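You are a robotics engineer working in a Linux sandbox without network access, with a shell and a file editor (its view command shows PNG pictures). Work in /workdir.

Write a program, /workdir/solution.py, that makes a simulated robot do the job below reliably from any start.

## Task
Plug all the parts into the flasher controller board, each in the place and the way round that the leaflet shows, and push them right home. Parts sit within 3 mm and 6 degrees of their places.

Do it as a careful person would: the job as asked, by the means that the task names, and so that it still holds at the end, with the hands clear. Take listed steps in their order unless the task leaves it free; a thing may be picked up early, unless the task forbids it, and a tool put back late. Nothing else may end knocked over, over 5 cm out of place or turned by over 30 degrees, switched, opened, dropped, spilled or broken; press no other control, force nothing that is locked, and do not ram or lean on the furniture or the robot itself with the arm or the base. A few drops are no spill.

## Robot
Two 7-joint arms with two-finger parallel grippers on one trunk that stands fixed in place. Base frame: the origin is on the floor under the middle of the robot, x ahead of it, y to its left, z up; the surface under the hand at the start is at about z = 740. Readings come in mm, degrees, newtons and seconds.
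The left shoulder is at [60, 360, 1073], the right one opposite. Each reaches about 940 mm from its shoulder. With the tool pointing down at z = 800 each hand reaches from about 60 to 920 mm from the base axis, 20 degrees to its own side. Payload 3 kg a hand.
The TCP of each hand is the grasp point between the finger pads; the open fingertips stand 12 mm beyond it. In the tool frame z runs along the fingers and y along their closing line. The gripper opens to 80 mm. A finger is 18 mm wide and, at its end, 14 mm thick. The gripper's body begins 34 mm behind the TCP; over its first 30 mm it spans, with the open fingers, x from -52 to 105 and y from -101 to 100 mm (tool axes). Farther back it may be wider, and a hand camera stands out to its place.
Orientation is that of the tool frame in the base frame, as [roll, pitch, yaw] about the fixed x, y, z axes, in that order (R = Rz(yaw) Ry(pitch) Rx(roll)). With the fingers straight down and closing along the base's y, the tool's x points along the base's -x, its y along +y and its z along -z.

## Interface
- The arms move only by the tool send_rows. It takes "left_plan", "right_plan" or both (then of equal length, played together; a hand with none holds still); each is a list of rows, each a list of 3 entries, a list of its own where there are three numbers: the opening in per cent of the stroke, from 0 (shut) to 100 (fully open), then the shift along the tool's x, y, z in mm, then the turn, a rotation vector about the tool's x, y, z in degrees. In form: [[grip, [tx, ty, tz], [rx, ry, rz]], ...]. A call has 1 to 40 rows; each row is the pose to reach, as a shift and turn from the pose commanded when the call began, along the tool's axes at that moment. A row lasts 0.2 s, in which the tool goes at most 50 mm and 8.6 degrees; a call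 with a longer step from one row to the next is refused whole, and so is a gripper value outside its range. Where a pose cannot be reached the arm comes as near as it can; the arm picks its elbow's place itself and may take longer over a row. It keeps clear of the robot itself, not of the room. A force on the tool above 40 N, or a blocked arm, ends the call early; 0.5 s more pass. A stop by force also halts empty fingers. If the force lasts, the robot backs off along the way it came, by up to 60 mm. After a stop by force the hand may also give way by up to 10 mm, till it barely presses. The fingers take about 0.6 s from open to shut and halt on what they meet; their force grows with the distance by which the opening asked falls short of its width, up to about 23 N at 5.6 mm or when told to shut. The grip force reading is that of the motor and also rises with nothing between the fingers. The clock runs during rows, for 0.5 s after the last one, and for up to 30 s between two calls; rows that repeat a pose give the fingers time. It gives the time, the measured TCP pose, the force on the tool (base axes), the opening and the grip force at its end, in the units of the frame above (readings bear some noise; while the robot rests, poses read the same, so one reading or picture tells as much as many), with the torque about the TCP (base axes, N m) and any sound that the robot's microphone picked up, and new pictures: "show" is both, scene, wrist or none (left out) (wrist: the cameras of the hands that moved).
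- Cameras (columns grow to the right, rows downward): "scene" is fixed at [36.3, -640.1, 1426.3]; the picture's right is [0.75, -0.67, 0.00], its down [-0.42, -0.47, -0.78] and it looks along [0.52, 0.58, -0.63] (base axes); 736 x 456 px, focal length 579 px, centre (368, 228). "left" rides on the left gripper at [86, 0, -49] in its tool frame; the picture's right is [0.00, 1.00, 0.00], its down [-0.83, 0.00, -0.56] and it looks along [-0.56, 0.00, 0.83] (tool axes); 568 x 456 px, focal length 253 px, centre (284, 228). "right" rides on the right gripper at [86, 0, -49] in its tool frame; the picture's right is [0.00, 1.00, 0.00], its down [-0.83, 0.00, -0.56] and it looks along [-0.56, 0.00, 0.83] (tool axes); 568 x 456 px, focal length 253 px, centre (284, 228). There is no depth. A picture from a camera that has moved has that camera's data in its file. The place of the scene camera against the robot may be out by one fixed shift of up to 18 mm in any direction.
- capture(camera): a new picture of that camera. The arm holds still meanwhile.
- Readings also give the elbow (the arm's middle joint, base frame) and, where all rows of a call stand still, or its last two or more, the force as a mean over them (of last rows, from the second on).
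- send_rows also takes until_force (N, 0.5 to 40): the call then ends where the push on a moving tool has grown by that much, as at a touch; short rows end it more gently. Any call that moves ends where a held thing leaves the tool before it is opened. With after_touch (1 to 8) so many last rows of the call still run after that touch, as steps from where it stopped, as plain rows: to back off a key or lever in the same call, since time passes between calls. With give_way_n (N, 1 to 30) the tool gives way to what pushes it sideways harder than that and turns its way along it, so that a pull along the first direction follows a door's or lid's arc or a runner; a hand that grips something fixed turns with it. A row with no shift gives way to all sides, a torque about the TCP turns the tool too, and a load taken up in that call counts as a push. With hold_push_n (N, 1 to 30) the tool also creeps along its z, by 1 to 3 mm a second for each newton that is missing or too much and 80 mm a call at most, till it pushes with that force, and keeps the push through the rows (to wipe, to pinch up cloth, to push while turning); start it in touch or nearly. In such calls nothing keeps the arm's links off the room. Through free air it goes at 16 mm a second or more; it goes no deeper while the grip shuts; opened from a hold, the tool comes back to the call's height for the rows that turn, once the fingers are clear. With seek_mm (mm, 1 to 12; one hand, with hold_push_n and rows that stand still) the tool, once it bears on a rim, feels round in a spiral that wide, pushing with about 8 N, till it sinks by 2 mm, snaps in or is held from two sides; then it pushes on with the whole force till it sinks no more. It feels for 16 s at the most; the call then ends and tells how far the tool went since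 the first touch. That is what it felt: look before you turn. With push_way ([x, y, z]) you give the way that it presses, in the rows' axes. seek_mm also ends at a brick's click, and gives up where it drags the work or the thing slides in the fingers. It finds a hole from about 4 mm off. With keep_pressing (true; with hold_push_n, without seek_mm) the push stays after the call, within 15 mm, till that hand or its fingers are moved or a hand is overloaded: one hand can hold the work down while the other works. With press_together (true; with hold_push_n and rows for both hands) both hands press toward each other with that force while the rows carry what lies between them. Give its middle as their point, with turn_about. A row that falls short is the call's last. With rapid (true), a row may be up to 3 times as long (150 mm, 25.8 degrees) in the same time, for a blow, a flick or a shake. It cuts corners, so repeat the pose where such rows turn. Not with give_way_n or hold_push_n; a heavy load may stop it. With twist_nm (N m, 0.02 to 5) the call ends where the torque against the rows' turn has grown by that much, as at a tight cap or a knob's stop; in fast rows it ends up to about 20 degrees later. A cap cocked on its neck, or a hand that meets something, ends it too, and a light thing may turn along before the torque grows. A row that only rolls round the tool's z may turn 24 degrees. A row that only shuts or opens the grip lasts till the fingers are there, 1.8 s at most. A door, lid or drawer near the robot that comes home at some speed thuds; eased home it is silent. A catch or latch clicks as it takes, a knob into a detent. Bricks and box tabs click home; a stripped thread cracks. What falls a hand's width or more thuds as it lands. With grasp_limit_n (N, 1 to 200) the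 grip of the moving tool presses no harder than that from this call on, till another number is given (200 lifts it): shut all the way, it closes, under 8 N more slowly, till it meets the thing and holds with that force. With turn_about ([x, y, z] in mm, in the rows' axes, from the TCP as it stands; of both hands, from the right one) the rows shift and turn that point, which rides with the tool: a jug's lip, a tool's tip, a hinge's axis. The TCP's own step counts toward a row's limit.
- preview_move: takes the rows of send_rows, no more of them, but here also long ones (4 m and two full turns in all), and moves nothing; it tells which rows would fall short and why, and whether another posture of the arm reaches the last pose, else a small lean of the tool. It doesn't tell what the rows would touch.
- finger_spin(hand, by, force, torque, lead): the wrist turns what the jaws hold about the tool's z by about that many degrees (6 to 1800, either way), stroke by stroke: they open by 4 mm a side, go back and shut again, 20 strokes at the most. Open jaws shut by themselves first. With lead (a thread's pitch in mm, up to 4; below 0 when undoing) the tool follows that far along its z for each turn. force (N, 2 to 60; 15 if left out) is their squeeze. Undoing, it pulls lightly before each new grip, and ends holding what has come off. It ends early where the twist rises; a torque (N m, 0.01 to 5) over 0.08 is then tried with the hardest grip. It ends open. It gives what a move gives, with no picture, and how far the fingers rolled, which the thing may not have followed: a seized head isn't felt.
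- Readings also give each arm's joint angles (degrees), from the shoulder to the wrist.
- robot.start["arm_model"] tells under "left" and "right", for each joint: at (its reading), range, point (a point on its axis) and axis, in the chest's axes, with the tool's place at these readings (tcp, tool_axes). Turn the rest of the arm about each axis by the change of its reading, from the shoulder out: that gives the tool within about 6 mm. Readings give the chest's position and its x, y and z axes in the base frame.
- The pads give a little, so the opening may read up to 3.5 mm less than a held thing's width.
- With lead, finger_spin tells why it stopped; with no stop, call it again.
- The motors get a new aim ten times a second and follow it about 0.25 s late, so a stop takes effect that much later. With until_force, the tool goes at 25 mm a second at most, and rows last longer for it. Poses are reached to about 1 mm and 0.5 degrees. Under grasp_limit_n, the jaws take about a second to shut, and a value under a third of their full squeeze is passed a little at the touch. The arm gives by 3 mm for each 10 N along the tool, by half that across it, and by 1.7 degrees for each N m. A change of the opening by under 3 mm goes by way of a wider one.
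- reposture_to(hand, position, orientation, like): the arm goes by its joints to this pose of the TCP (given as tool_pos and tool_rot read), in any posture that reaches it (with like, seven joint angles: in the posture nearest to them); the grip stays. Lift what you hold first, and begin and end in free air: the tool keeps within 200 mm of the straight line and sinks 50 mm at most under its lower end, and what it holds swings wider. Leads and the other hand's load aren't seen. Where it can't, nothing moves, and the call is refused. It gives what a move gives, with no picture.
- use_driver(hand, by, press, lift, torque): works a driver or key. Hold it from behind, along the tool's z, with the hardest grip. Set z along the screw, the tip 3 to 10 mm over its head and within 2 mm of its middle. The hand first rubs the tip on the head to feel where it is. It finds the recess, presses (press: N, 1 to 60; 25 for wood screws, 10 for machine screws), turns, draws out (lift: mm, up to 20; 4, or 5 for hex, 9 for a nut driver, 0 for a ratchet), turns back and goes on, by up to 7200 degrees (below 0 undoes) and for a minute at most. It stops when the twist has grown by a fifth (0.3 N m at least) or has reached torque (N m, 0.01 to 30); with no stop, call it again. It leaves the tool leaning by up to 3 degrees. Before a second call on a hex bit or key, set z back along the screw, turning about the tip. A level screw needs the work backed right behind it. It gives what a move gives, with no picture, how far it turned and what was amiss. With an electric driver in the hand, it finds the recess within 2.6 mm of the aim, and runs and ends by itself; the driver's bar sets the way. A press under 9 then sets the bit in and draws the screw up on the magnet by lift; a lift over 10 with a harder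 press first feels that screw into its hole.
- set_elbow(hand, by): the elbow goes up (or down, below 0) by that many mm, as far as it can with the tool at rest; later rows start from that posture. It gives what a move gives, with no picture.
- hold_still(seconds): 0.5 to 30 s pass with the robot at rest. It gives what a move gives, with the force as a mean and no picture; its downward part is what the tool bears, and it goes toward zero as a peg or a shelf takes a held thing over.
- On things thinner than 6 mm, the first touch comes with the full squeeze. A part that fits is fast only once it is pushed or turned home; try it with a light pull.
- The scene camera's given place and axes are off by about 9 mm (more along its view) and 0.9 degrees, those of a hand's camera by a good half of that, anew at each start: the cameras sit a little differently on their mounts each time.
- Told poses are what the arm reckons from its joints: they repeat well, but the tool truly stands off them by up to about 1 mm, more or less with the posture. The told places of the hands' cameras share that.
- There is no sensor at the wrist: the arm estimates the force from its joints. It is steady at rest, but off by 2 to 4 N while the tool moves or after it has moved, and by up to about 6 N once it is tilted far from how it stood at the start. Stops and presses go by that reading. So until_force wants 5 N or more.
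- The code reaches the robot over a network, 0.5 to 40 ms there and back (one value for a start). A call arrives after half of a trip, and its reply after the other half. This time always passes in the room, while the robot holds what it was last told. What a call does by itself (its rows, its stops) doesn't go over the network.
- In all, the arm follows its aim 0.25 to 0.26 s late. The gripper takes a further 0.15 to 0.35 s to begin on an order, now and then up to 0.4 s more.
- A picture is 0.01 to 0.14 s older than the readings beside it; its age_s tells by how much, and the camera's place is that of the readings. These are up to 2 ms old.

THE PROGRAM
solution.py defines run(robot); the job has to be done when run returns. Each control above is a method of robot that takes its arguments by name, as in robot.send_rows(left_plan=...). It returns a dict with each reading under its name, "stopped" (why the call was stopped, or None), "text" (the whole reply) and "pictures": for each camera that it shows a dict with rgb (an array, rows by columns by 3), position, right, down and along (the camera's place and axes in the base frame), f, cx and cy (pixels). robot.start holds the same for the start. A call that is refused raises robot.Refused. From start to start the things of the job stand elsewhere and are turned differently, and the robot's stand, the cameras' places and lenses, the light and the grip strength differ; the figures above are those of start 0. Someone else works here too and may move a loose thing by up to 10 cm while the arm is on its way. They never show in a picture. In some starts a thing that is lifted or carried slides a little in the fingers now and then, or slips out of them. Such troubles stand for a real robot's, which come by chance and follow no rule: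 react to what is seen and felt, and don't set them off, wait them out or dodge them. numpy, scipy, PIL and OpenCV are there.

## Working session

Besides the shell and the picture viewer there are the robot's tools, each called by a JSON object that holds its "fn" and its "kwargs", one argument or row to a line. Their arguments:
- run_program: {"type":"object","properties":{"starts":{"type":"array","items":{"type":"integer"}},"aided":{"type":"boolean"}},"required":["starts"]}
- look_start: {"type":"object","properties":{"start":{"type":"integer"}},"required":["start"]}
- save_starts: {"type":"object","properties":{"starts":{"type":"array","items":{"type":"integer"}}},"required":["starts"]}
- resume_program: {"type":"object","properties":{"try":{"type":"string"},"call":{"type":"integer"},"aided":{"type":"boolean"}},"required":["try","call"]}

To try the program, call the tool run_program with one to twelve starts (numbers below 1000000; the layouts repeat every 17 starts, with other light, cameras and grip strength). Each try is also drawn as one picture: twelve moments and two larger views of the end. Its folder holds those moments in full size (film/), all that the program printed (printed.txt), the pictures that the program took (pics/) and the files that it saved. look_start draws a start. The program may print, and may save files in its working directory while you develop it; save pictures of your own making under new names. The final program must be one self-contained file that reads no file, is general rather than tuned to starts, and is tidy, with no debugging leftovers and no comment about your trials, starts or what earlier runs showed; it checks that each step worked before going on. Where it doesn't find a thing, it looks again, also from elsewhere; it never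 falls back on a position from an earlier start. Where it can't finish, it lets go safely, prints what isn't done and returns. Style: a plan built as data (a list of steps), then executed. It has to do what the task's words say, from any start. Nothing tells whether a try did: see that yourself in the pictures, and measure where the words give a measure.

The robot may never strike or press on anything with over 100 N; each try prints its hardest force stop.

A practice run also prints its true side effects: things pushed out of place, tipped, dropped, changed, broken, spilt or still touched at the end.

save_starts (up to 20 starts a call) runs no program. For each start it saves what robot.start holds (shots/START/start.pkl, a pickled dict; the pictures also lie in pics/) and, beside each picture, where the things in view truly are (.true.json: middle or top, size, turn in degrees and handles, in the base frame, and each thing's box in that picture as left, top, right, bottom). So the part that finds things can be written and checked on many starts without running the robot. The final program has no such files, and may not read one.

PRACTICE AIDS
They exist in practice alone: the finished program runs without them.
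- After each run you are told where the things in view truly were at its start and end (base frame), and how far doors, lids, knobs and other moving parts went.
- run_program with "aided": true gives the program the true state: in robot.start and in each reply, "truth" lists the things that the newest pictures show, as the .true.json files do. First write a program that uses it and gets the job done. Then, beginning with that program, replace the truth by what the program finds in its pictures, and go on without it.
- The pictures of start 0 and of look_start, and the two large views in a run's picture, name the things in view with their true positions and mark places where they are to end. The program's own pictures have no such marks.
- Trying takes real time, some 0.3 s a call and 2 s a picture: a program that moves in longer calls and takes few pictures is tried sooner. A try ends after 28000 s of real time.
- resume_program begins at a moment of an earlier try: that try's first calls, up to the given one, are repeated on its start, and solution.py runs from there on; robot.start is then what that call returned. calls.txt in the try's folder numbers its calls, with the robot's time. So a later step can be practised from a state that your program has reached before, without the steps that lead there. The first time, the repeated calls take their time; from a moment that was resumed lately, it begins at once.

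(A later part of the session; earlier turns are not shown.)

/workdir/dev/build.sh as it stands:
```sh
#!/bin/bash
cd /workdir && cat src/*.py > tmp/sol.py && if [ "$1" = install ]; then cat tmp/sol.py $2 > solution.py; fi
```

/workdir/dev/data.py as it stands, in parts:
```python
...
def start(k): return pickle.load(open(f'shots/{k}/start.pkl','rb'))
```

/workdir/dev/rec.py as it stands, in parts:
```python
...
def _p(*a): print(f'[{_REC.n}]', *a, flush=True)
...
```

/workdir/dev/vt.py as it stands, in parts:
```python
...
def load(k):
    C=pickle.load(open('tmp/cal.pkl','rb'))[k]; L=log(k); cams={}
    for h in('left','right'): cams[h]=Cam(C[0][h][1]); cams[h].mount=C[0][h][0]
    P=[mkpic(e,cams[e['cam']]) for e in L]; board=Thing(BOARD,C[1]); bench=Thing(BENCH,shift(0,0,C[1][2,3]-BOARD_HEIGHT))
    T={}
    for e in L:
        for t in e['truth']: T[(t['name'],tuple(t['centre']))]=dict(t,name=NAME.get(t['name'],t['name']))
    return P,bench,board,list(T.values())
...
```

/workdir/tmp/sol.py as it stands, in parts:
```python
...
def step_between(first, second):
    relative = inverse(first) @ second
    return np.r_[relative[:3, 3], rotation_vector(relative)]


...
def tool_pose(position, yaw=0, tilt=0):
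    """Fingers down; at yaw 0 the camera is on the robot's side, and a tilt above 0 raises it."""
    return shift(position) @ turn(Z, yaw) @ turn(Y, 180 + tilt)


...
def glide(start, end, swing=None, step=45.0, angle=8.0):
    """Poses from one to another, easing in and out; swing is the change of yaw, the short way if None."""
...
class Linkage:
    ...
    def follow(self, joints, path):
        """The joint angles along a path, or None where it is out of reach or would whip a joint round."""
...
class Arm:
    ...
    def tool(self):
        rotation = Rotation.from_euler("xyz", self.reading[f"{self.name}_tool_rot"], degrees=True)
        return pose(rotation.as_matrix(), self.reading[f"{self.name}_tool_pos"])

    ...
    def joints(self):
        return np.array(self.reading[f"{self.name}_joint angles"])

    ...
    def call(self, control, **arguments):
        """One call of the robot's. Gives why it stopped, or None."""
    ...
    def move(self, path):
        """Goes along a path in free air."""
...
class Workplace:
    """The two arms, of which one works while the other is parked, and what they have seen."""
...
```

```bash
cd /workdir && cat src/h_plan.py
```

```text
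# ----------------------------------------------------------------------------------------------
# Planning how a part is taken and put
# ----------------------------------------------------------------------------------------------

HOVER = 50.0
RELEASE = 6.0
PLAIN_TILTS = (-30, -15, 0, 15, 30)
SKEWS = tuple(skew for skew in range(-80, 91, 10) if skew)
TIPPING_TILTS = (-44, -40, -36, -33, -30, -27, 38, 42, 45, 48, 50, 52, 55, 58)


@dataclass(eq=False)
class Scene:
    """What is known to be on the bench. free: the cells where a part may be set down."""
    board: Thing
    fittings: list = field(default_factory=list)
    loose: list = field(default_factory=list)
    placed: dict = field(default_factory=dict)
    clutter: Boxes = field(default_factory=Boxes)
    free: np.ndarray = None

    def __post_init__(self):
        self.bench = Thing(BENCH, shift(0, 0, self.board.pose[2, 3] - BOARD_HEIGHT))

    def board_shows_in(self, picture):
        corners = apply(self.board.pose, list(itertools.product((-80, 80), (-40, 40), [0])))
        return picture.inside(picture.project(corners)).all()

    def home(self, socket):
        return self.board.pose @ shift(SOCKETS[socket][0])

    def things(self, *left_out):
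        placed = [Part(kind.model, self.home(socket), kind=kind) for socket, kind in self.placed.items()]
        return [thing for thing in (self.bench, self.board, *self.fittings, *placed, *self.loose) if thing not in left_out]

    def obstacles(self, *left_out):
        """The boxes of everything but the bench itself."""
        return sum((thing.boxes for thing in self.things(self.bench, *left_out)), self.clutter + TRUNK)

    def spots(self, near, obstacles):
        """Roomy places on the bare bench, well apart, the nearest to a point first."""
        inland = cv2.distanceTransform(np.pad(np.uint8(self.free), 1), cv2.DIST_L2, 3)[1:-1, 1:-1] * CELL
        places = CELLS[::2, ::2][inland[::2, ::2] > 60]
        places = np.c_[places, np.full(len(places), self.bench.pose[2, 3])]
        room = obstacles.distances(places + 10 * Z).min(1)
        chosen = []
        for number in np.argsort(np.linalg.norm(places - near, axis=1) - 5 * np.minimum(room, 70)):
            if room[number] > 38 and all(np.linalg.norm(places[number] - other) > 70 for other in chosen):
                chosen.append(places[number])
        return chosen


@dataclass(eq=False)
class Grasp:
    """A way to take a part. pick: the tool's pose. held: the part's pose in the tool's axes once it is pinched."""
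    hold: Hold
    pick: np.ndarray
    held: np.ndarray
    width: float
    worth: float
    opening: float = 0.0


@dataclass(eq=False)
class Move:
    """A part's way to a goal pose: into its socket, or to a spot from which that is easier."""
    arm: Arm
    grasp: Grasp
    goal: np.ndarray
    plugs_in: bool


def pinched(held, hold):
    """A part's pose in the tool's axes, squared up and centred as the closing fingers leave it."""
    frame = held @ hold.frame
    axis = frame[:3, 1] * np.sign(frame[1, 1])
    squaring = turn(unit(np.cross(axis, Y)), angle_between(axis, Y))
    return shift(frame[:3, 3] * (1, 0, 1)) @ squaring @ shift(-frame[:3, 3]) @ held


def grasps_of(part, tilts, skews=(0,)):
    """All ways to pinch a part where it lies, with the fingers closing level."""
    corners = apply(part.pose, part.model.corners)
    for hold, half_turn, skew in itertools.product(part.kind.holds, (0, 180), skews):
        frame = part.pose @ hold.frame
        if abs(frame[2, 1]) > 0.3:
            continue
        yaw = bearing(frame[:3, 1]) - 90 + half_turn + skew
        level = inverse(shift(frame[:3, 3]) @ turn(Z, yaw))
        box = apply(level @ frame, list(itertools.product(*zip(-hold.size / 2, hold.size / 2))))
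        face, foot = cv2.convexHull(np.float32(box[:, ::2])), corners[:, 2].min() - frame[2, 3]
        across = apply(level, corners)[:, 1] if skew else box[:, 1]
        width, aside = np.ptp(across), (across.min() + across.max()) / 2
        depths = np.arange(max(foot + 0.6, box[:, 2].min() - 2), box[:, 2].max() - 2, 2.0)[::-1][:8]
        for tilt in tilts:
            pad = apply(tool_pose((0, 0, 0), 0, tilt), np.insert(PAD_OUTLINE, 1, 0, axis=1))[:, ::2]
            lean = math.sin(math.radians(tilt))
            for depth, along in itertools.product(depths, np.arange(-3, 13.1, 2) * np.sign(lean) if tilt else (0,)):
                offset = np.array([along, depth - pad[:, 1].min()])
                area, patch = cv2.intersectConvexConvex(np.float32(pad + offset), face)
                if area > 0.25 * min(cv2.contourArea(face), 180):
                    pick = inverse(level) @ tool_pose((offset[0], aside, offset[1]), 0, tilt)
                    held = inverse(pick) @ part.pose
                    middle = apply(inverse(level @ part.pose), np.insert(patch.mean(axis=(0, 1)), 1, 0))
                    worth = 2 * math.log(min(area, 170)) - 0.15 * math.hypot(*middle[:2]) - 2 * abs(math.sin(math.radians(2 * skew)))
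                    yield Grasp(hold, pick, held if skew else pinched(held, hold), width, worth)


def comfort(tool, fingers, obstacles, level):
    """How roomy and easy a pose of the hand is; minus infinity where it would touch something."""
    tilt, body, fingers = tool_tilt(tool), HAND_BODY.at(tool), fingers.at(tool)
    over_bench, tips_over_bench = body.lowest - level, fingers.lowest - level
    if over_bench < 2.5 or tips_over_bench < -0.6:
        return -np.inf
    finger_gap = fingers.gap(obstacles, 5)
    body_gap = min(body.gap(obstacles, 14), over_bench) if finger_gap > 0.9 else 0
    if body_gap < 2.5:
        return -np.inf
    return math.log(finger_gap) + math.log(body_gap) + 0.1 * min(tips_over_bench, 4) - abs(tilt) / 50


def awkwardness(arm, tool):
    """What counts against an arm for a pose: reaching across, and turning its wrist far."""
    yaw = wrap(tool_yaw(tool) + 65 * arm.side) - 65 * arm.side
    return max(60 - arm.side * tool[1, 3], 0) / 200 + (abs(yaw + 20 * arm.side) / 150) ** 2


def route(arm, joints, start, goal, carried, obstacles):
    """A path that goes up, across and down with the hand and what it carries, and the joints at its end."""
    short, boxes = wrap(tool_yaw(goal) - tool_yaw(start)), HAND_BODY + carried
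    obstacles += arm.keep_out
    margin = min(15, *(max(boxes.at(where).gap(obstacles), 3) + 4 for where in (start, goal)))
    swings, failures = [short] + [short - math.copysign(360, short)] * (abs(short) > 30), 0
    for level in min(start[2, 3], goal[2, 3]) + np.array([0, 25, 55, 100, 160, 230]):
        above, over = (raised(where, max(level - where[2, 3], 0)) for where in (start, goal))
        for swing, upright in itertools.product(swings, (False, True)):
            halfway = tool_pose((above + over)[:3, 3] / 2, tool_yaw(start) + swing / 2)
            legs = [(above, halfway, swing / 2), (halfway, over, swing / 2)] if upright else [(above, over, swing)]
            across = [where for leg in legs for where in glide(*leg)]
            if failures > 7 or any(boxes.at(where).gap(obstacles) < margin for where in across):
                continue
            path = [where for leg in (glide(start, above), across, glide(over, goal)) for where in leg + leg[-1:]]
            postures = arm.linkage.follow(joints, path or [goal])
            if postures and obstacles.distances([arm.linkage.links(each) for each in postures[::2]]).min() > LINK_RADIUS:
                return path, postures[-1]
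            failures += 1
    return None


def hover_over(tool):
    return raised(tool, HOVER)


def visit(arm, joints, start, tool, carried, obstacles):
    """The joints after going to hover over a pose, down to it and up again; None if that can't be done."""
    found = route(arm, joints, start, hover_over(tool), carried, obstacles)
    postures = found and arm.linkage.follow(found[1], glide(hover_over(tool), tool) + glide(tool, hover_over(tool)))
    return postures[-1] if postures else None


class Planner:
    """Finds the next move for one part."""

    def __init__(self, scene, arms, part, socket):
        self.scene, self.arms, self.part, self.socket = scene, arms, part, socket
        self.obstacles, self.level = scene.obstacles(part), scene.bench.pose[2, 3]
        self.homes = [scene.home(socket) @ turn(Z, yaw) for yaw in part.kind.turns]
        self.visited = {}

    def near(self, where):
        return self.obstacles.within(where[:3, 3], 330)

    def picks(self, grasps):
        """The grasps for which there is room, with the opening to come with; the best of each direction."""
        best, around = {}, self.near(self.part.pose)
        for grasp in sorted(grasps, key=lambda grasp: -grasp.worth):
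            key = round(tool_yaw(grasp.pick)), round(tool_tilt(grasp.pick))
            record = best[key].worth if key in best else -np.inf
            if grasp.worth + 6 <= record:
                continue
            rating, margin = max((comfort(grasp.pick, finger_boxes(round(grasp.width + 2 * margin)), around, self.level)
                                  + math.log(margin), margin) for margin in (2, 4.5))
            if grasp.worth + rating > record:
                best[key] = replace(grasp, worth=grasp.worth + rating, opening=grasp.width + 2 * margin)
        return list(best.values())

    def put_comfort(self, grasp, goal, around):
        put = goal @ inverse(grasp.held)
        fingers = finger_boxes(round(grasp.width)) + finger_boxes(round(grasp.width + RELEASE))
        return comfort(put, fingers, around, self.level) if -48 < tool_tilt(put) < 66 and abs(put[2, 1]) < 0.1 else -np.inf

    def first_leg(self, move):
        """The arm's joints after it has taken the part, or None if it can't get there."""
        arm, grasp = move.arm, move.grasp
        key = arm.name, grasp.pick.tobytes()
        if key not in self.visited:
            fingers = finger_boxes(round(grasp.opening))
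            self.visited[key] = visit(arm, arm.joints, arm.tool, grasp.pick, fingers, self.obstacles)
        return self.visited[key]

    def works(self, move):
        """Whether the arm can get to the part and on to the goal."""
        joints, grasp = self.first_leg(move), move.grasp
        carried = finger_boxes(round(grasp.width)) + self.part.model.boxes.at(grasp.held)
        return joints is not None and visit(move.arm, joints, hover_over(grasp.pick), move.goal @ inverse(grasp.held),
                                            carried, self.obstacles) is not None

    def ranked(self, options, plugs_in):
        """Moves for pairs of grasp and goal with their ratings, the best first."""
        rated_moves = [(rating - awkwardness(arm, grasp.pick) - awkwardness(arm, goal @ inverse(grasp.held)),
                        Move(arm, grasp, goal, plugs_in))
                       for rating, grasp, goal in options if rating > -np.inf for arm in self.arms
                       if arm.reaches(grasp.pick) and arm.reaches(goal @ inverse(grasp.held))]
        return [move for _, move in sorted(rated_moves, key=lambda pair: -pair[0])]

    def direct(self):
        """The best move that takes the part straight into its socket, or None."""
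        around = self.near(self.homes[0])
        for tilts in ((0,), (-30, -15, 15, 30)) if self.part.pose[2, 2] > 0.9 else (TIPPING_TILTS,):
            options = []
            for home in self.homes[:2] if len(self.homes) < 3 else self.homes[::3]:
                grasps = [replace(grasp, worth=grasp.worth + self.put_comfort(grasp, home, around))
                          for grasp in grasps_of(self.part, tilts)]
                options += [(grasp.worth, grasp, home) for grasp in self.picks(grasps)]
            move = next(filter(self.works, self.ranked(options, True)[:12]), None)
            if move:
                return move
        return None

    def to_spots(self, rest, tilts, skews=(0,)):
        """Moves that work and that set the part down in the open, resting like that; the best first."""
        flat, options, tried = shift(0, 0, self.level) @ rest, [], []
        grasps = [replace(grasp, worth=grasp.worth + self.put_comfort(grasp, flat, Boxes()))
                  for grasp in grasps_of(self.part, tilts, skews)]
        grasps = sorted(self.picks(grasps), key=lambda grasp: -grasp.worth)[:8]
        spots = self.scene.spots((self.part.centre + 2 * self.homes[0][:3, 3]) / 3, self.obstacles) if grasps else []
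        for number, spot in enumerate(spots[:6]):
            around = self.near(shift(spot))
            for goal in (shift(spot) @ turn(Z, yaw) @ rest for yaw in range(0, 360, 45)):
                options += [(grasp.worth + self.put_comfort(grasp, goal, around) - 0.2 * number, grasp, goal)
                            for grasp in grasps]
        for move in self.ranked(options, False):
            like_it = sum(1 + (move.goal is other.goal) for other in tried if np.allclose(move.goal[:3, :3], other.goal[:3, :3]))
            if like_it < 1 + len(tried) // 6 and len(tried) < 24 and self.first_leg(move) is not None:
                tried.append(move)
                if self.works(move):
                    yield move

    def standing_up(self):
        stands = self.part.kind.stands and self.part.pose[2, 2] < 0.9
        return self.to_spots(self.part.kind.rests[0], TIPPING_TILTS) if stands else iter(())

    def shifting(self):
        """Moves that leave the part resting as it does; or, from an awkward rest, on a broad side."""
        rests, up = self.part.kind.rests, self.part.pose[2, :3]
        as_it_lies = max(rests, key=lambda rest: rest[2, :3] @ up)
        sides = [rest for rest in rests if abs(rest[2, 2]) < 0.5]
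        if up[2] < -0.5 or (up[2] > 0.5 and not self.part.kind.stands):
            return itertools.chain.from_iterable(self.to_spots(rest, TIPPING_TILTS) for rest in sides)
        return itertools.chain(self.to_spots(as_it_lies, PLAIN_TILTS), self.to_spots(as_it_lies, PLAIN_TILTS, SKEWS))

    def then(self, move):
        """The planner for the part as a move would leave it."""
        later = copy.copy(self)
        later.part = self.part.at(move.goal)
        return later

    def promising(self):
        """Moves after which the part can be plugged in, or stood up and then plugged in; then any others."""
        yield from filter(None, [self.direct()])
        yield from (move for move in self.standing_up() if self.then(move).direct())
        shifts = []
        for move in itertools.islice(self.shifting(), 12):
            shifts.append(move)
            if self.then(move).direct() or any(self.then(move).standing_up()):
                yield move
        yield from itertools.chain(self.standing_up(), shifts)

    def next_move(self):
        return next(self.promising(), None)
```

```bash
cd /workdir && cat src/i_look.py src/j_job.py; cat dev/rec.py
```

```text
# ----------------------------------------------------------------------------------------------
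# Looking over the bench
# ----------------------------------------------------------------------------------------------

# A camera's places about the board's middle, for the left arm: ahead, to the left, height, yaw and tilt.
VIEWPOINTS = ((-110, 290, 280, 0, 34), (0, 290, 270, 0, 12), (0, 140, 270, 0, 12), (-110, 130, 280, 0, 34),
              (-110, -10, 240, 0, 25), (-60, 110, 200, -60, 10))
WORK_AREA = (420, 270)
SURE = 0.5


def camera_at(position, yaw, tilt):
    """The tool's pose that puts its camera at a place."""
    return shift(position - apply(tool_pose((0, 0, 0), yaw, tilt), CAMERA_PLACE)) @ tool_pose((0, 0, 0), yaw, tilt)


def loosened(thing, sigmas):
    """The thing as a guess, with deviations along the base's axes about its middle."""
    return replace(thing, doubt=doubt_of(thing.pose, sigmas, shift(thing.centre)))


class Workplace:
    """The two arms, of which one works while the other is parked, and what they have seen."""

    def __init__(self, robot):
        reading = dict(robot.start)
        self.arms = [Arm(robot, name, reading) for name in ("left", "right")]
        self.scene = None

    def park(self, arm):
        if distance(arm.tool, arm.parking) > 20:
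            self.go(arm, arm.parking)

    def go(self, arm, goal, carried=Boxes(), left_out=None):
        """Takes a hand to a pose through free air."""
        found = route(arm, arm.joints, arm.tool, goal, carried + finger_boxes(round(max(arm.opening, arm.width))),
                      self.scene.obstacles(left_out))
        if not found:
            raise Trouble(f"the {arm.name} arm has no way there")
        arm.move(found[0])

    def switch_to(self, arm):
        self.park(self.arms[self.arms[0] is arm])

    def pictures_from(self, arm, tools):
        """Pictures from those of the poses that the hand can get to."""
        self.switch_to(arm)
        for tool in tools:
            try:
                self.go(arm, tool)
            except Trouble:
                continue
            yield arm.picture()

    def first_look(self):
        """Finds the board from high up, and gives the pictures."""
        for ahead, aside, height, tilt in ((520, 260, 1200, 25), (400, 200, 1150, 10), (560, 200, 1150, 34)):
            pictures = []
            for arm in self.arms:
                arm.move(glide(arm.tool, camera_at((ahead, aside * arm.side, height), 0, tilt)))
                pictures.append(arm.picture())
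            boards = [board for board in map(find_board, pictures) if board]
            if boards:
                self.scene = Scene(boards[0])
                for picture in pictures:
                    picture.camera.tint = tint_of(picture, boards[0])
                    picture.develop()
                self.scene.fittings = find_fittings(pictures, self.scene.board, self.scene.bench)
                return pictures
        raise Trouble("the board is nowhere to be seen")

    def tour(self):
        """Pictures of the whole work area."""
        middle, pictures = self.scene.board.pose[:3, 3] - BOARD_HEIGHT * Z, []
        for arm in self.arms:
            pictures += self.pictures_from(arm, [camera_at(middle + (ahead, aside * arm.side, height), yaw * arm.side, tilt)
                                                 for ahead, aside, height, yaw, tilt in VIEWPOINTS])
        return pictures

    def survey(self):
        """Calibrates the cameras and finds what is on the bench."""
        pictures = self.first_look() + self.tour()
        yaws = bearing(self.scene.board.pose[:3, 0]) + np.arange(-4, 5, 2)
        sightings = [(picture, inverse(picture.pose) @ board.pose, board.doubt) for picture in pictures
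                     if self.scene.board_shows_in(picture) for board in [find_board(picture, yaws)] if board]
        calibrate(sightings)
        for arm in self.arms:
            centre_on_pads(arm.camera, pictures)
        self.scene = Scene(Thing(BOARD, calibrate(sightings)))
        self.take_stock(pictures, KINDS)

    def take_stock(self, pictures, kinds):
        scene = self.scene
        scene.loose, scene.fittings = [], find_fittings(pictures, scene.board, scene.bench)
        parts = find_parts(kinds, pictures, scene.things(), self.in_work_area)
        scene.loose = [part for part in parts if part.merit > SURE]
        solid = [thing for thing in scene.things(scene.bench) if thing.model is not TAPE]
        scene.clutter, scene.free = map_clutter(pictures, scene.bench, solid)

    def in_work_area(self, place):
        return np.all(np.abs(apply(inverse(self.scene.board.pose), place)[:2]) < WORK_AREA)

    def note(self, part, instead_of=None):
        """Enters a part in the scene."""
        scene = self.scene
        scene.loose = [other for other in scene.loose if other is not instead_of] + [part]
        scene.clutter = scene.clutter.only(scene.clutter.distances(part.centre)[0] > part.model.radius + CELL)
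        return part

    def forget(self, part):
        self.scene.loose = [other for other in self.scene.loose if other is not part]

    def look_for(self, kind, pictures):
        """Enters the parts of a kind that the pictures show and the scene lacks, and gives them."""
        found = find_parts([kind], pictures, self.scene.things(), self.in_work_area)
        return [self.note(part) for part in found if part.merit > SURE]

    def search(self, kind, near):
        """Looks for a part from close by, place after place, beginning near a point."""
        level, pictures = self.scene.bench.pose[2, 3], []
        places = apply(self.scene.board.pose, list(itertools.product((-330, -110, 110, 330), (-180, 0, 160), [0])))
        for place in [near, *sorted(places, key=lambda place: np.linalg.norm(place - near))]:
            arm = self.arms[int(place[1] < 0)]
            tool = camera_at((max(place[0] - 50, 300), place[1], level + 215), 0, 20)
            pictures += self.pictures_from(arm, [tool])
            if self.look_for(kind, pictures[-3:]):
                return
        raise Trouble("it is nowhere to be seen")

    def board_in(self, picture, others=()):
        """The board's pose as it lies before this hand."""
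        board, around = self.scene.board, [*self.scene.things(self.scene.board), *others]
        found = fit(loosened(board, (2, 2, 2, 0.3, 0.3, 0.5)), [picture], around, (7, 4, 2, 1.5))
        if edge_support(found, [picture], around) < 0.25:
            raise Trouble("the board isn't where it was")
        return found.pose

    def seen_again(self, part, pictures):
        """The part as new pictures show it, or None if they don't show it there."""
        others = self.scene.things(part)
        found = fitted(loosened(part, (2.5, 2.5, 0.5, 1, 1, 4)), pictures, others)
        return found if found.merit > SURE else None


# ----------------------------------------------------------------------------------------------
# The job
# ----------------------------------------------------------------------------------------------

@dataclass(frozen=True)
class Step:
    kind: Kind
    socket: str


PLAN = [
    Step(ORANGE_PLUG, "12 V IN"), Step(GREEN_PLUG, "LAMP 1"), Step(GREEN_PLUG, "LAMP 2"), Step(GREEN_PLUG, "LAMP 3"),
    Step(CARD, "TIMER"), Step(RELAY, "RELAY 1"), Step(RELAY, "RELAY 2"), Step(RELAY, "RELAY 3"),
    Step(KNOB, "RATE"), Step(BUZZER, "BUZZER"),
    Step(BLUE_FUSE, "FUSE 3"), Step(YELLOW_FUSE, "FUSE 2"), Step(RED_FUSE, "FUSE 1"),
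]

TOUCH, PUSH = 6.0, 22.0


@dataclass(eq=False)
class Load:
    """A part in a hand. Its pose is in the tool's axes; origin is where it was taken from."""
    arm: Arm
    part: Part
    width: float
    origin: np.ndarray

    @property
    def in_room(self):
        return self.part.at(self.arm.tool @ self.part.pose)

    def tool_for(self, goal):
        return goal @ inverse(self.part.pose)


class Job(Workplace):
    def __init__(self, robot):
        super().__init__(robot)
        self.load = None

    def choose(self, step):
        """A part for a step, and its next move."""
        home = self.scene.home(step.socket)
        if not any(part.kind is step.kind for part in self.scene.loose):
            self.search(step.kind, home[:3, 3])
        for part in sorted(self.scene.loose, key=lambda part: distance(part.pose, home)):
            move = Planner(self.scene, self.arms, part, step.socket).next_move() if part.kind is step.kind else None
            if move:
                return part, move
        raise Trouble("there is no room to take hold of it")

    def take(self, part, move):
        arm, grasp = move.arm, move.grasp
        self.switch_to(arm)
        arm.opening = grasp.opening
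        self.go(arm, hover_over(grasp.pick), left_out=part)
        picture = arm.picture()
        seen = self.seen_again(part, [picture])
        if seen is None:
            self.forget(part)
            if not self.look_for(part.kind, [picture]):
                self.search(part.kind, part.centre)
            raise Trouble("it had been moved")
        self.note(seen, instead_of=part)
        if abs(wrap(bearing((inverse(part.pose) @ seen.pose)[:3, 0]))) > 20:
            raise Trouble("it lies another way round")
        swing = bearing((seen.pose @ inverse(part.pose))[:3, 0]) * (len(part.kind.turns) < 3)
        pick = shift(*seen.centre[:2], 0) @ turn(Z, swing) @ shift(*-part.centre[:2], 0) @ grasp.pick
        top = apply(seen.pose, seen.model.corners)[:, 2].max()
        above = raised(pick, top + 4 - finger_boxes(round(grasp.opening)).at(pick).lowest)
        arm.move(glide(arm.tool, above, step=20))
        arm.settle(above)
        if finger_boxes(0).at(pick).lowest < self.scene.bench.pose[2, 3] + 1:
            if arm.feel(raised(pick, -2), 5):
                if arm.tool[2, 3] > pick[2, 3] + 2:
                    raise Trouble("the fingers met something")
                arm.move([raised(arm.tool, 0.4)])
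        elif arm.feel(pick, TOUCH):
            raise Trouble("the fingers met something")
        held = inverse(arm.tool) @ seen.pose
        arm.grip(0)
        if not grasp.width - 3.5 < arm.width < grasp.width + 2.5:
            raise Trouble(f"the fingers shut to {arm.width:.1f} mm")
        self.forget(seen)
        self.load = Load(arm, seen.at(pinched(held, grasp.hold)), arm.width, seen.pose)
        arm.move(glide(arm.tool, hover_over(arm.tool), step=20))

    def carry_to(self, goal):
        """Brings the load over a goal, finds how it sits in the fingers, and gives the picture."""
        load, arm = self.load, self.load.arm
        self.go(arm, hover_over(load.tool_for(goal)), load.part.boxes)
        return self.look_at_load()

    def look_at_load(self):
        load, arm = self.load, self.load.arm
        if arm.width < load.width - 2.5:
            self.load = None
            raise Trouble("it slipped out of the fingers")
        picture, part, others = arm.picture(), load.in_room, self.scene.things()
        about_pads = arm.tool
        firm, slid = (fit(replace(part, doubt=doubt_of(part.pose, sigmas, about_pads)), [picture], others, reaches)
                      for sigmas, reaches in (((0.5, 0.3, 0.5, 0.7, 1.5, 0.7), (4, 2, 1.5)),
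                                              ((3, 0.4, 3, 1, 8, 1), (12, 8, 5, 3, 2, 1.5))))
        supports = [edge_support(thing, [picture], others) for thing in (firm, slid)]
        load.part = load.part.at(inverse(picture.tool) @ (slid if supports[1] > supports[0] + 0.04 else firm).pose)
        return picture

    def let_go(self):
        arm, self.load = self.load.arm, None
        arm.grip(arm.width + RELEASE)
        arm.move(glide(arm.tool, hover_over(arm.tool), step=15))

    def set_down(self, goal):
        load, arm = self.load, self.load.arm
        self.carry_to(goal)
        put = load.tool_for(goal)
        arm.move(glide(arm.tool, raised(put, 6), step=20))
        if arm.feel(raised(put, -2.5), 5):
            arm.move([raised(arm.tool, 0.3)])
        part = self.note(load.in_room)
        self.let_go()

    def plug_in(self, step, goal):
        load, arm = self.load, self.load.arm
        on_board = inverse(self.scene.board.pose) @ goal
        for attempt in range(3):
            picture = self.carry_to(goal)
            put = load.tool_for(self.board_in(picture, [load.in_room]) @ on_board)
            ready = raised(put, step.kind.depth + 3)
            arm.move(glide(arm.tool, ready, step=20))
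            arm.settle(ready)
            arm.sounds = ""
            arm.feel(raised(put, -1), TOUCH + 2, slowly=20)
            if "snap" not in arm.sounds:
                arm.send([arm.tool] * 2, hold_push_n=PUSH, seek_mm=3, push_way=(-arm.tool[2, :3]).tolist())
            if "snap" in arm.sounds or arm.tool[2, 3] < put[2, 3] + 1:
                self.let_go()
                self.scene.placed[step.socket] = step.kind
                arm.picture()
                return
            arm.move(glide(arm.tool, raised(arm.tool, 20), step=10))
        raise Trouble("it doesn't go in")

    def recover(self):
        if self.load:
            self.set_down(self.load.origin)
        for arm in self.arms:
            if arm.tool[2, 3] < self.scene.bench.pose[2, 3] + 60:
                arm.grip(arm.width + RELEASE if arm.opening == 0 else arm.opening)
                arm.move(glide(arm.tool, hover_over(arm.tool), step=15))

    def carry_out(self, step):
        for _ in range(5):
            try:
                part, move = self.choose(step)
                self.take(part, move)
                if move.plugs_in:
                    return self.plug_in(step, move.goal)
                self.set_down(move.goal)
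            except Trouble as trouble:
                print(f"{step.kind.name} for {step.socket}: {trouble}")
                self.recover()


def run(robot):
    job = Job(robot)
    job.survey()
    for step in PLAN:
        job.carry_out(step)
    for arm in job.arms:
        job.park(arm)


# ---- DEV ONLY: recording ----
import pickle, traceback, time as _time
class _Rec:
    def __init__(s, r):
        s.r, s.start, s.Refused, s.log, s.n = r, r.start, r.Refused, [], 0
        s.log.append(('start', {}, s.strip(r.start)))
    def strip(s, reply):
        out = dict(reply)
        out['pictures'] = {c: {k: v for k, v in p.items() if k != 'rgb'} for c, p in (reply.get('pictures') or {}).items()}
        return out
    def __getattr__(s, name):
        def call(**kw):
            s.n += 1
            try: reply = getattr(s.r, name)(**kw)
            except s.Refused as e:
                s.log.append((name, kw, str(e))); raise
            s.log.append((name, kw, s.strip(reply)))
            return reply
        return call
_REC = None
_EVENTS = []
def _ev(tag, **data):
    _EVENTS.append((_REC.n if _REC else 0, tag, data))
def _wrap(cls, name, after=None):
    f = getattr(cls, name)
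    def g(self, *a, **k):
        n0 = _REC.n
        r = f(self, *a, **k)
        if after: after(self, r, n0, *a, **k)
        return r
    setattr(cls, name, g)
def _p(*a): print(f'[{_REC.n}]', *a, flush=True)
def _desc(m):
    put = m.goal @ inverse(m.grasp.held)
    return f"{m.arm.name[0]}{'>' if m.plugs_in else '~'}({tool_yaw(m.grasp.pick):.0f},{tool_tilt(m.grasp.pick):.0f}|{tool_yaw(put):.0f},{tool_tilt(put):.0f} w{m.grasp.width:.0f}+{m.grasp.opening-m.grasp.width:.0f})"
_wrap(Job, 'choose', lambda s, r, n, step: (_ev('choose', socket=step.socket, pose=r[0].pose, goal=r[1].goal), _p(step.socket, r[0].centre.round(), _desc(r[1]))))
_wrap(Job, 'take_stock', lambda s, r, n, *a: _p('stock', len(s.scene.loose), [f'{p.merit:.2f}' for p in s.scene.loose]))
_wrap(Job, 'seen_again', lambda s, r, n, part, *a: _p('  again', None if r is None else f'{(r.centre-part.centre).round(1)} merit {r.merit:.2f} lead {r.lead:.1f}'))
_wrap(Arm, 'feel', lambda s, r, n, target, force, **k: _p(f'  feel {force} met {r} dz {s.tool[2,3]-target[2,3]:.1f} F', s.reading[s.name + '_wrist_force'], s.sounds))
def _sent(s, r, n, poses, **k):
    if 'seek_mm' in k: _p('  seek', (s.tool[:3, 3] - poses[0][:3, 3]).round(1), s.sounds, [l[:200] for l in s.reading['text'].split('\n') if not l.startswith(('left', 'right', 'time_s', 'chest', 'heard'))])
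_wrap(Arm, 'send', _sent)
_run = run
def run(robot):
    global _REC
    np.set_printoptions(suppress=True, precision=2, linewidth=170)
    _REC = _Rec(robot)
    try: _run(_REC)
    except Exception: traceback.print_exc()
    finally:
        if 'replay' not in type(robot).__dict__: pickle.dump((_REC.log, _EVENTS), open('rec.pkl', 'wb'))
```

View /workdir/start0/pics/000_scene.png

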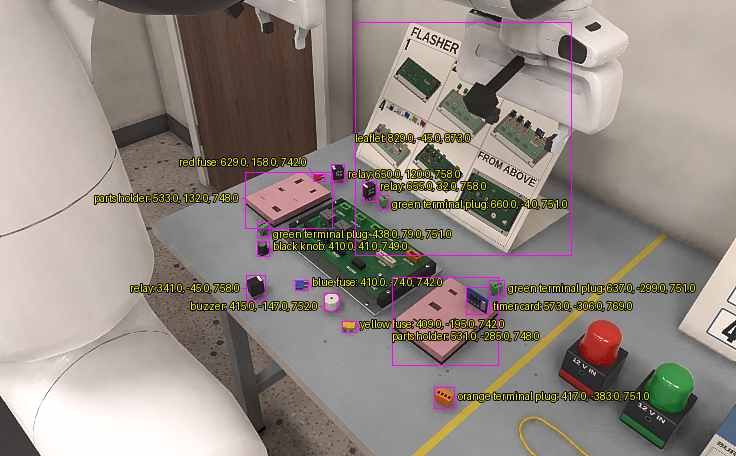

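```bash
cd /workdir && cat dev/x1.py dev/t12.py dev/q.py dev/rp.py dev/calls.py; ls runs dev; ls runs/009_start0 runs/009_start0/pics | head -30
```

```text
def _peek(robot):
    job=Job(robot); job.survey(); sc=job.scene
    part=[p for p in sc.loose if p.kind is BUZZER][0]; level=sc.bench.pose[2,3]; obs=sc.obstacles(); n=0
    _ev('buzzer',pose=part.pose)
    arm=job.arms[int(part.centre[1]<0)]; job.switch_to(arm)
    for yaw,(tilt,h,back) in zip(range(-150*arm.side,130*arm.side,20*arm.side),itertools.cycle([(-30,28,0),(-30,40,0),(-15,22,25)])):
        tool=shift(*part.centre[:2],level+h)@turn(Z,yaw)@shift(-back,0,0)@tool_pose((0,0,0),0,tilt)
        if comfort(tool,finger_boxes(80),obs,level)<2: continue
        eye=apply(tool,CAMERA_PLACE); foot=np.r_[part.centre[:2],level+1]
        if cast(sc.things(part),eye,unit(foot-eye)[None])[0][0]<np.linalg.norm(foot-eye): continue
        if visit(arm,arm.joints,arm.tool,tool,finger_boxes(80),obs) is None: continue
        job.go(arm,hover_over(tool)); arm.move(glide(arm.tool,tool,step=20)); arm.picture(); arm.move(glide(arm.tool,hover_over(tool),step=20)); n+=1
        _p(yaw,tilt,h,arm.joints.round())
    job.go(arm,tool_pose((450,150*arm.side,950))); t=arm.reading['time_s']; T=arm.tool; _p(arm.joints.round())
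    arm.raise_elbow(); _p(arm.joints.round(),arm.reading['time_s']-t,step_between(T,arm.tool),arm.reading['text'][-200:])
_run=_peek
from vt import *
ORDER=[(ORANGE_PLUG,'12 V IN')]+[(GREEN_PLUG,f'LAMP {k}') for k in(1,2,3)]+[(CARD,'TIMER')]+[(RELAY,f'RELAY {k}') for k in(1,2,3)]+[(KNOB,'RATE'),(BUZZER,'BUZZER'),(BLUE_FUSE,'FUSE 3'),(YELLOW_FUSE,'FUSE 2'),(RED_FUSE,'FUSE 1')]
class R: pass
def setup(k):
    P,bench,board,T=load(k)
    F,parts=pickle.load(open(f'tmp/found{k}.pkl','rb')); fit_=[Thing(HOLDER if h else LEAFLET,w) for h,l,w in F if h or l]; loose=[Part(KIND[n].model,w,None,KIND[n]) for n,w,*_ in parts]
    B,free=map_clutter(P,bench,[board]+fit_+loose); sc=Scene(board,fit_,loose,{},B,free)
    r=R(); r.start=start(k); rd=dict(r.start); arms=[Arm(r,h,rd) for h in('left','right')]
    return sc,arms
def desc(m):
    put=m.goal@inverse(m.grasp.held)
    return f"{m.arm.name[0]}{'>' if m.plugs_in else '~'}({tool_yaw(m.grasp.pick):.0f},{tool_tilt(m.grasp.pick):.0f}|{tool_yaw(put):.0f},{tool_tilt(put):.0f} w{m.grasp.width:.0f}+{m.grasp.opening-m.grasp.width:.0f} {m.grasp.worth:.0f})"
def job(k):
    sc,arms=setup(k); txt=f'{k}:'; t0=time.time()
    for kind,socket in ORDER:
        c=[p for p in sc.loose if p.kind is kind]
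        if not c: txt+=f' {kind.name} unseen;'; continue
        part=min(c,key=lambda p:distance(p.pose,sc.home(socket))); line=''; t1=time.time(); odd=part.pose[2,2]<.9 and 'fuse' not in kind.name
        for n in range(3):
            try: m=Planner(sc,arms,part,socket).next_move()
            except Trouble: line+=' NONE'; odd=True; break
            line+=' '+desc(m)
            if m.plugs_in: break
            odd=True; sc.loose.remove(part); part=part.at(m.goal); sc.loose.append(part)
        sc.loose.remove(part); sc.placed[socket]=kind
        if odd or len(sys.argv)==2 or m.grasp.opening-m.grasp.width<5: txt+=f'\n   {kind.name}{part.centre.round() if "NONE" in line else ""}{line} {time.time()-t1:.0f}s'
    return txt+f'\n   total {time.time()-t0:.0f}s'
if __name__=='__main__':
    from multiprocessing import Pool
    with Pool(2) as pool:
        for txt in pool.imap(job,[int(a) for a in sys.argv[1:]] or range(17)): print(txt,flush=True)
# helper: replay to a call and hand back the job
from rp import *
import io, contextlib
def cache(run):
    of=sol.find_parts
    def cached(kinds,pictures,others,wanted):
        f=f'tmp/cache_{run}.pkl'; big=len(pictures)>8 and not getattr(cached,'used',0)
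        if big: cached.used=1
        if big and os.path.exists(f): return [Part(KIND[n].model,w,d,KIND[n],m,l) for n,w,d,m,l in pickle.load(open(f,'rb'))]
        r=of(kinds,pictures,others,wanted)
        if big: pickle.dump([(p.kind.name,p.pose,p.doubt,p.merit,p.lead) for p in r],open(f,'wb'))
        return r
    sol.find_parts=cached
    return of
def pic_at(job,R,n):
    h=R.log[n][1]['camera']; arm=job.arms[h=='right']; shot=R.shot(n,h)
    w=R.log[[k for k in range(n) if R.log[k][0]!='capture'][-1]][2][h+'_width']
    return Picture(shot,arm.camera,told_pose(shot)@inverse(arm.camera.told),w)
def upto(run,n,quiet=True,rec=True):
    J={}
    init=sol.Job.__init__
    def spy(s,r): init(s,r); J['job']=s
    sol.Job.__init__=spy
    R=Replay(run,n)
    with contextlib.redirect_stdout(io.StringIO() if quiet else sys.stdout):
        try: sol.run(R)
        except Stop: pass
    sol.Job.__init__=init
    return J['job'],R
def joints(run):
    log,_=pickle.load(open(f'runs/{run}/rec.pkl','rb'))
    for n,(nm,kw,r) in enumerate(log):
        if nm=='send_rows':
            h='left' if 'left_plan' in kw else 'right'
            if len(kw[h+'_plan'])>8 and 'until_force' not in kw: print(n,h[0],np.round(r[h+'_tool_pos']),np.round(r[h+'_tool_rot']),np.round(r[h+'_joint angles']))
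# replay a recorded run offline:  python3 rp.py 008_start0 [stop_at_call]
from vt import *
import glob
class Stop(BaseException): pass
class Replay:
    replay=True
    class Refused(Exception): pass
    def __init__(s,run,stop=10**9):
        s.dir='runs/'+run; s.log,s.events=pickle.load(open(s.dir+'/rec.pkl','rb')); s.n=0; s.start=s.log[0][2]; s.stop=stop
        s.files=dict(zip([n for n,e in enumerate(s.log) if e[0]=='capture'],sorted((f for f in glob.glob(s.dir+'/pics/*.png') if '/000_' not in f),key=lambda f:int(f.split('/')[-1].split('_')[0]))))
    def shot(s,n,c): return dict(s.log[n][2]['pictures'][c],rgb=cv2.imread(s.files[n])[...,::-1].copy())
    def __getattr__(s,name):
        def call(**kw):
            s.n+=1
            if s.n>s.stop or s.n>=len(s.log): raise Stop()
            nm,k,reply=s.log[s.n]
            if nm!=name: print('DIVERGED at',s.n,nm,name); raise Stop()
            if isinstance(reply,str): raise s.Refused(reply)
            return dict(reply,pictures={c:s.shot(s.n,c) for c in reply['pictures']})
        return call
if __name__=='__main__':
    exec(open('dev/rec.py').read(),sol.__dict__)
    try: sol.run(Replay(sys.argv[1],*map(int,sys.argv[2:])))
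    except Stop: pass
import sys,pickle,numpy as np
log,ev=pickle.load(open(f'/workdir/runs/{sys.argv[1]}/rec.pkl','rb'))
a,b=int(sys.argv[2]),int(sys.argv[3]); hand='left'
for n in range(a,min(b+1,len(log))):
    nm,kw,r=log[n]
    if isinstance(r,str): print(n,nm,'REFUSED',r); continue
    if nm=='capture':
        h=kw['camera']; p=log[[k for k in range(n) if log[k][0]!='capture'][-1]][2][h+'_tool_pos']
        print(n,'capture',h,[(t['name'],t['centre'],t['yaw'],t['tilt']) for t in r.get('truth') or [] if np.linalg.norm(np.array(t['centre'])-p)<30]); continue
    h='left' if 'left_plan' in kw or kw.get('hand')=='left' else 'right'
    rows=kw.get(h+'_plan',[[0,[0]*3]])
    extra=[l for l in r['text'].split('\n') if not l.startswith(('left','right','time_s','chest'))]
    print(n,h[0],r['time_s'],len(rows),'g%.0f'%rows[-1][0],np.round(rows[-1][1],1),{k:(np.round(v,1).tolist()) for k,v in kw.items() if 'plan' not in k},r[h+'_tool_pos'],r[h+'_tool_rot'],'F',r[h+'_wrist_force'],'w',r[h+'_width'],[e[:int(sys.argv[4]) if len(sys.argv)>4 else 30] for e in extra])
dev:
ba.py
base.py
build.sh
calls.py
d1.py
d2.py
d3.py
d4.py
d5.py
d6.py
d7.py
data.py
e1.py
e2.py
e3.py
e4.py
handm.py
iktest.py
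ins.py
mont.py
ortho.py
q.py
rec.py
refine.py
rp.py
show.py
sweep.py
t1.py
t10.py
t11.py
t12.py
t13.py
t14.py
t15.py
t16.py
t2.py
t3.py
t4.py
t5.py
t6.py
t7.py
t8.py
t9.py
vt.py
x1.py

runs:
002_start1
003_start0
004_start0
005_start0
006_start0
006_start1
006_start2
006_start3
006_start4
006_start5
006_start6
006_start7
006_start8
007_start10
007_start11
007_start12
007_start13
007_start14
007_start15
007_start16
007_start9
008_start0
008_start1
008_start2
009_start0
009_start1
009_start2
010_start10
010_start3
010_start4
010_start5
010_start6
010_start7
010_start8
010_start9
runs/009_start0:
calls.txt
film
film.png
pics
printed.txt
rec.pkl
solution.py

runs/009_start0/pics:
000_left.json
000_left.png
000_right.json
000_right.png
000_scene.json
000_scene.png
002_left.json
002_left.png
004_right.json
004_right.png
008_left.json
008_left.png
010_left.json
010_left.png
013_left.json
013_left.png
015_left.json
015_left.png
017_left.json
017_left.png
```

```bash
cd /workdir && cat > dev/x2.py <<'EOF'
def _rep(robot):
    w=Workplace(robot)
    for arm in w.arms:
        home=arm.joints.copy(); s=arm.side
        def rep(tool,like=home):
            t=arm.reading['time_s']
            try:
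                st=arm.call(robot.reposture_to,hand=arm.name,position=tool[:3,3].tolist(),orientation=Rotation.from_matrix(tool[:3,:3]).as_euler('xyz',degrees=True).tolist(),like=list(map(float,like)))
                _p('rep',st,round(arm.reading['time_s']-t,1),arm.joints.round(),step_between(tool,arm.tool).round(1),arm.reading[arm.name+'_elbow'],[l[:150] for l in arm.reading['text'].split('\n') if not l.startswith(('left','right','time_s','chest','heard'))])
            except Trouble as e: _p('refused',e)
        park=tool_pose((480,480*s,1020))
        rep(park)
        for goal,sw in ((tool_pose((450,-100*s,1000),-170*s,-30),-170*s),(tool_pose((350,100*s,1000),100*s,45),100*s),(tool_pose((500,0,1000),-90*s,45),-90*s)):
            path=glide(arm.tool,goal,sw)
            if arm.linkage.follow(arm.joints,path):
                arm.move(path); _p('at',arm.joints.round()); rep(park)
            else: _p('no path')
        rep(tool_pose((400,560*s,1050)))
_run=_rep
EOF
cat tmp/sol.py dev/rec.py dev/x2.py > solution.py; dev/build.sh; cat tmp/sol.py dev/rec.py dev/x2.py > solution.py; python3 -c "
import pickle;s=pickle.load(open('shots/0/start.pkl','rb'));print(s['arm_model']['left'])"
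```

```text
{'at': [9.42, 3.56, 7.59, 118.37, -0.57, 58.11, 17.28], 'range': [[-164.0, 164.0], [-99.0, 99.0], [-164.0, 164.0], [6.0, 174.0], [-164.0, 164.0], [-33.0, 179.0], [-209.0, 119.0]], 'point': [[60.0, 360.0, 0.0], [60.0, 360.0, 0.0], [79.4, 356.8, 315.4], [158.1, 332.7, 310.3], [511.2, 223.6, 177.4], [511.2, 223.6, 177.4], [595.2, 197.4, 70.4]], 'axis': [[0.0, 0.0, -1.0], [0.1637, 0.9865, 0.0], [-0.0613, 0.0102, -0.9981], [0.2924, 0.9563, -0.0082], [-0.8106, 0.2524, 0.5284], [0.2974, 0.9548, 0.0002], [0.0001, -0.0002, 1.0]], 'slides': [False, False, False, False, False, False, False], 'tcp': [595.2, 197.4, -29.6], 'tool_axes': [[-1.0, 0.0003, 0.0001], [0.0003, 1.0, 0.0002], [-0.0001, 0.0002, -1.0]]}
```

{"fn": "run_program", "kwargs": {
  "starts": [0],
  "aided": true
}}

```text
start 0: the program ran to its end; ended at 53 s after 18 calls; force stops 0; side effects: none; picture: runs/011_start0/film.png
truly, at the start (base frame, mm): relay middle [655.0, 32.0, 758.0], turned -9.0 degrees; red fuse middle [629.0, 158.0, 742.0], turned -106.0 degrees; green terminal plug middle [438.0, 79.0, 751.0], turned 8.0 degrees; relay middle [650.0, 120.0, 758.0], turned -25.0 degrees; yellow fuse middle [409.0, -195.0, 742.0], turned 132.0 degrees; green terminal plug middle [660.0, -4.0, 751.0], turned -106.0 degrees; relay middle [341.0, -45.0, 758.0], turned 172.0 degrees; blue fuse middle [410.0, -74.0, 742.0], turned -133.0 degrees; green terminal plug middle [637.0, -299.0, 751.0], turned 164.0 degrees; orange terminal plug middle [417.0, -383.0, 751.0], turned 106.0 degrees; timer card middle [573.0, -306.0, 769.0], turned -87.0 degrees; buzzer middle [415.0, -147.0, 752.0], turned -47.0 degrees; black knob middle [410.0, 41.0, 749.0], turned -94.0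 degrees; parts holder middle [533.0, 132.0, 748.0], turned -90.0 degrees; parts holder middle [531.0, -285.0, 748.0], turned -87.0 degrees; leaflet middle [829.0, -45.0, 873.0], turned -91.0 degrees
truly, at the end (base frame, mm): relay middle [655.0, 32.0, 758.0], turned -9.0 degrees; red fuse middle [629.0, 158.0, 742.0], turned -106.0 degrees; green terminal plug middle [438.0, 79.0, 751.0], turned 8.0 degrees; relay middle [650.0, 120.0, 758.0], turned -25.0 degrees; yellow fuse middle [409.0, -195.0, 742.0], turned 132.0 degrees; green terminal plug middle [660.0, -4.0, 751.0], turned -106.0 degrees; relay middle [341.0, -45.0, 758.0], turned 172.0 degrees; blue fuse middle [410.0, -74.0, 742.0], turned -133.0 degrees; green terminal plug middle [637.0, -299.0, 751.0], turned 164.0 degrees; orange terminal plug middle [417.0, -383.0, 751.0], turned 106.0 degrees; timer card middle [573.0, -306.0, 769.0], turned -87.0 degrees; buzzer middle [415.0, -147.0, 752.0], turned -47.0 degrees; black knob middle [410.0, 41.0, 749.0], turned -94.0 degrees; blue lead middle [373.0, -562.0, 742.0]; yellow lead middle [473.0, -563.0, 742.0]; blue plug middle [395.0, -684.0, 746.0], turned 100.0 degrees
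[1] rep None 2.3 [  4. -16. -19. 144.  -7.  52. -11.] [-0.1 -0.6 -0.1  0.   0.   0.1] [48.0, 387.8, 1398.0] []
[3] at [  53.   25.  -12.   95.   28.   82. -138.]
[4] rep None 4.5 [  3. -16. -19. 143.  -6.  52. -11.] [-0.7 -0.1 -0.3  0.3 -0.  -0.1] [49.2, 388.0, 1398.1] []
[5] at [ 27. -30.  11. 166.  82.  33.  70.]
[6] rep None 2.8 [  2. -16. -18. 143.  -6.  52. -12.] [-0.2  0.9  0.4  0.1  0.   0.2] [49.8, 386.0, 1398.0] []
[7] at [ 41.  29.  11.  90. -31.  99. -32.]
[8] rep None 2.3 [  2. -16. -18. 144.  -6.  52. -11.] [ 0.7 -0.5 -0.1  0.1 -0.2  0. ] [48.0, 385.9, 1397.9] []
[9] rep None 1.2 [ -4. -28. -25. 148. -14.  59. -19.] [ 0.   0.  -0.1 -0.1  0.  -0.1] [-25.9, 389.1, 1387.0] []
[10] rep None 2.1 [-18. -15.   2. 144.   1.  52. -16.] [-0.5  0.7  0.1  0.   0.  -0. ] [57.1, -355.9, 1400.1] []
[12] at [  32.   24.   12.   96.   19.   79. -133.]
[13] rep None 3.7 [-16. -15.   0. 144.   0.  52. -16.] [ 0.1 -0.9 -0.5 -0.1 -0.   0.3] [56.0, -359.1, 1400.0] []
[14] at [  7. -34.  30. 166.  87.  44.  69.]
[15] rep None 2.7 [-20. -15.   4. 143.   1.  52. -17.] [-0.4 -1.1 -0.1 -0.   0.2  0.1] [58.9, -353.1, 1399.8] []
[16] at [ 25.  32.  31.  89. -39. 104. -27.]
[17] rep None 3.0 [-17. -15.   2. 143.   1.  52. -16.] [-0.7  0.5 -0.1  0.   0.  -0.1] [57.2, -357.0, 1400.1] []
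[18] rep None 1.4 [ -7. -28. -22. 148. -12.  58. -20.] [-0.1  1.2  0.4  0.1 -0.2  0.1] [-23.0, -381.9, 1388.1] []
```

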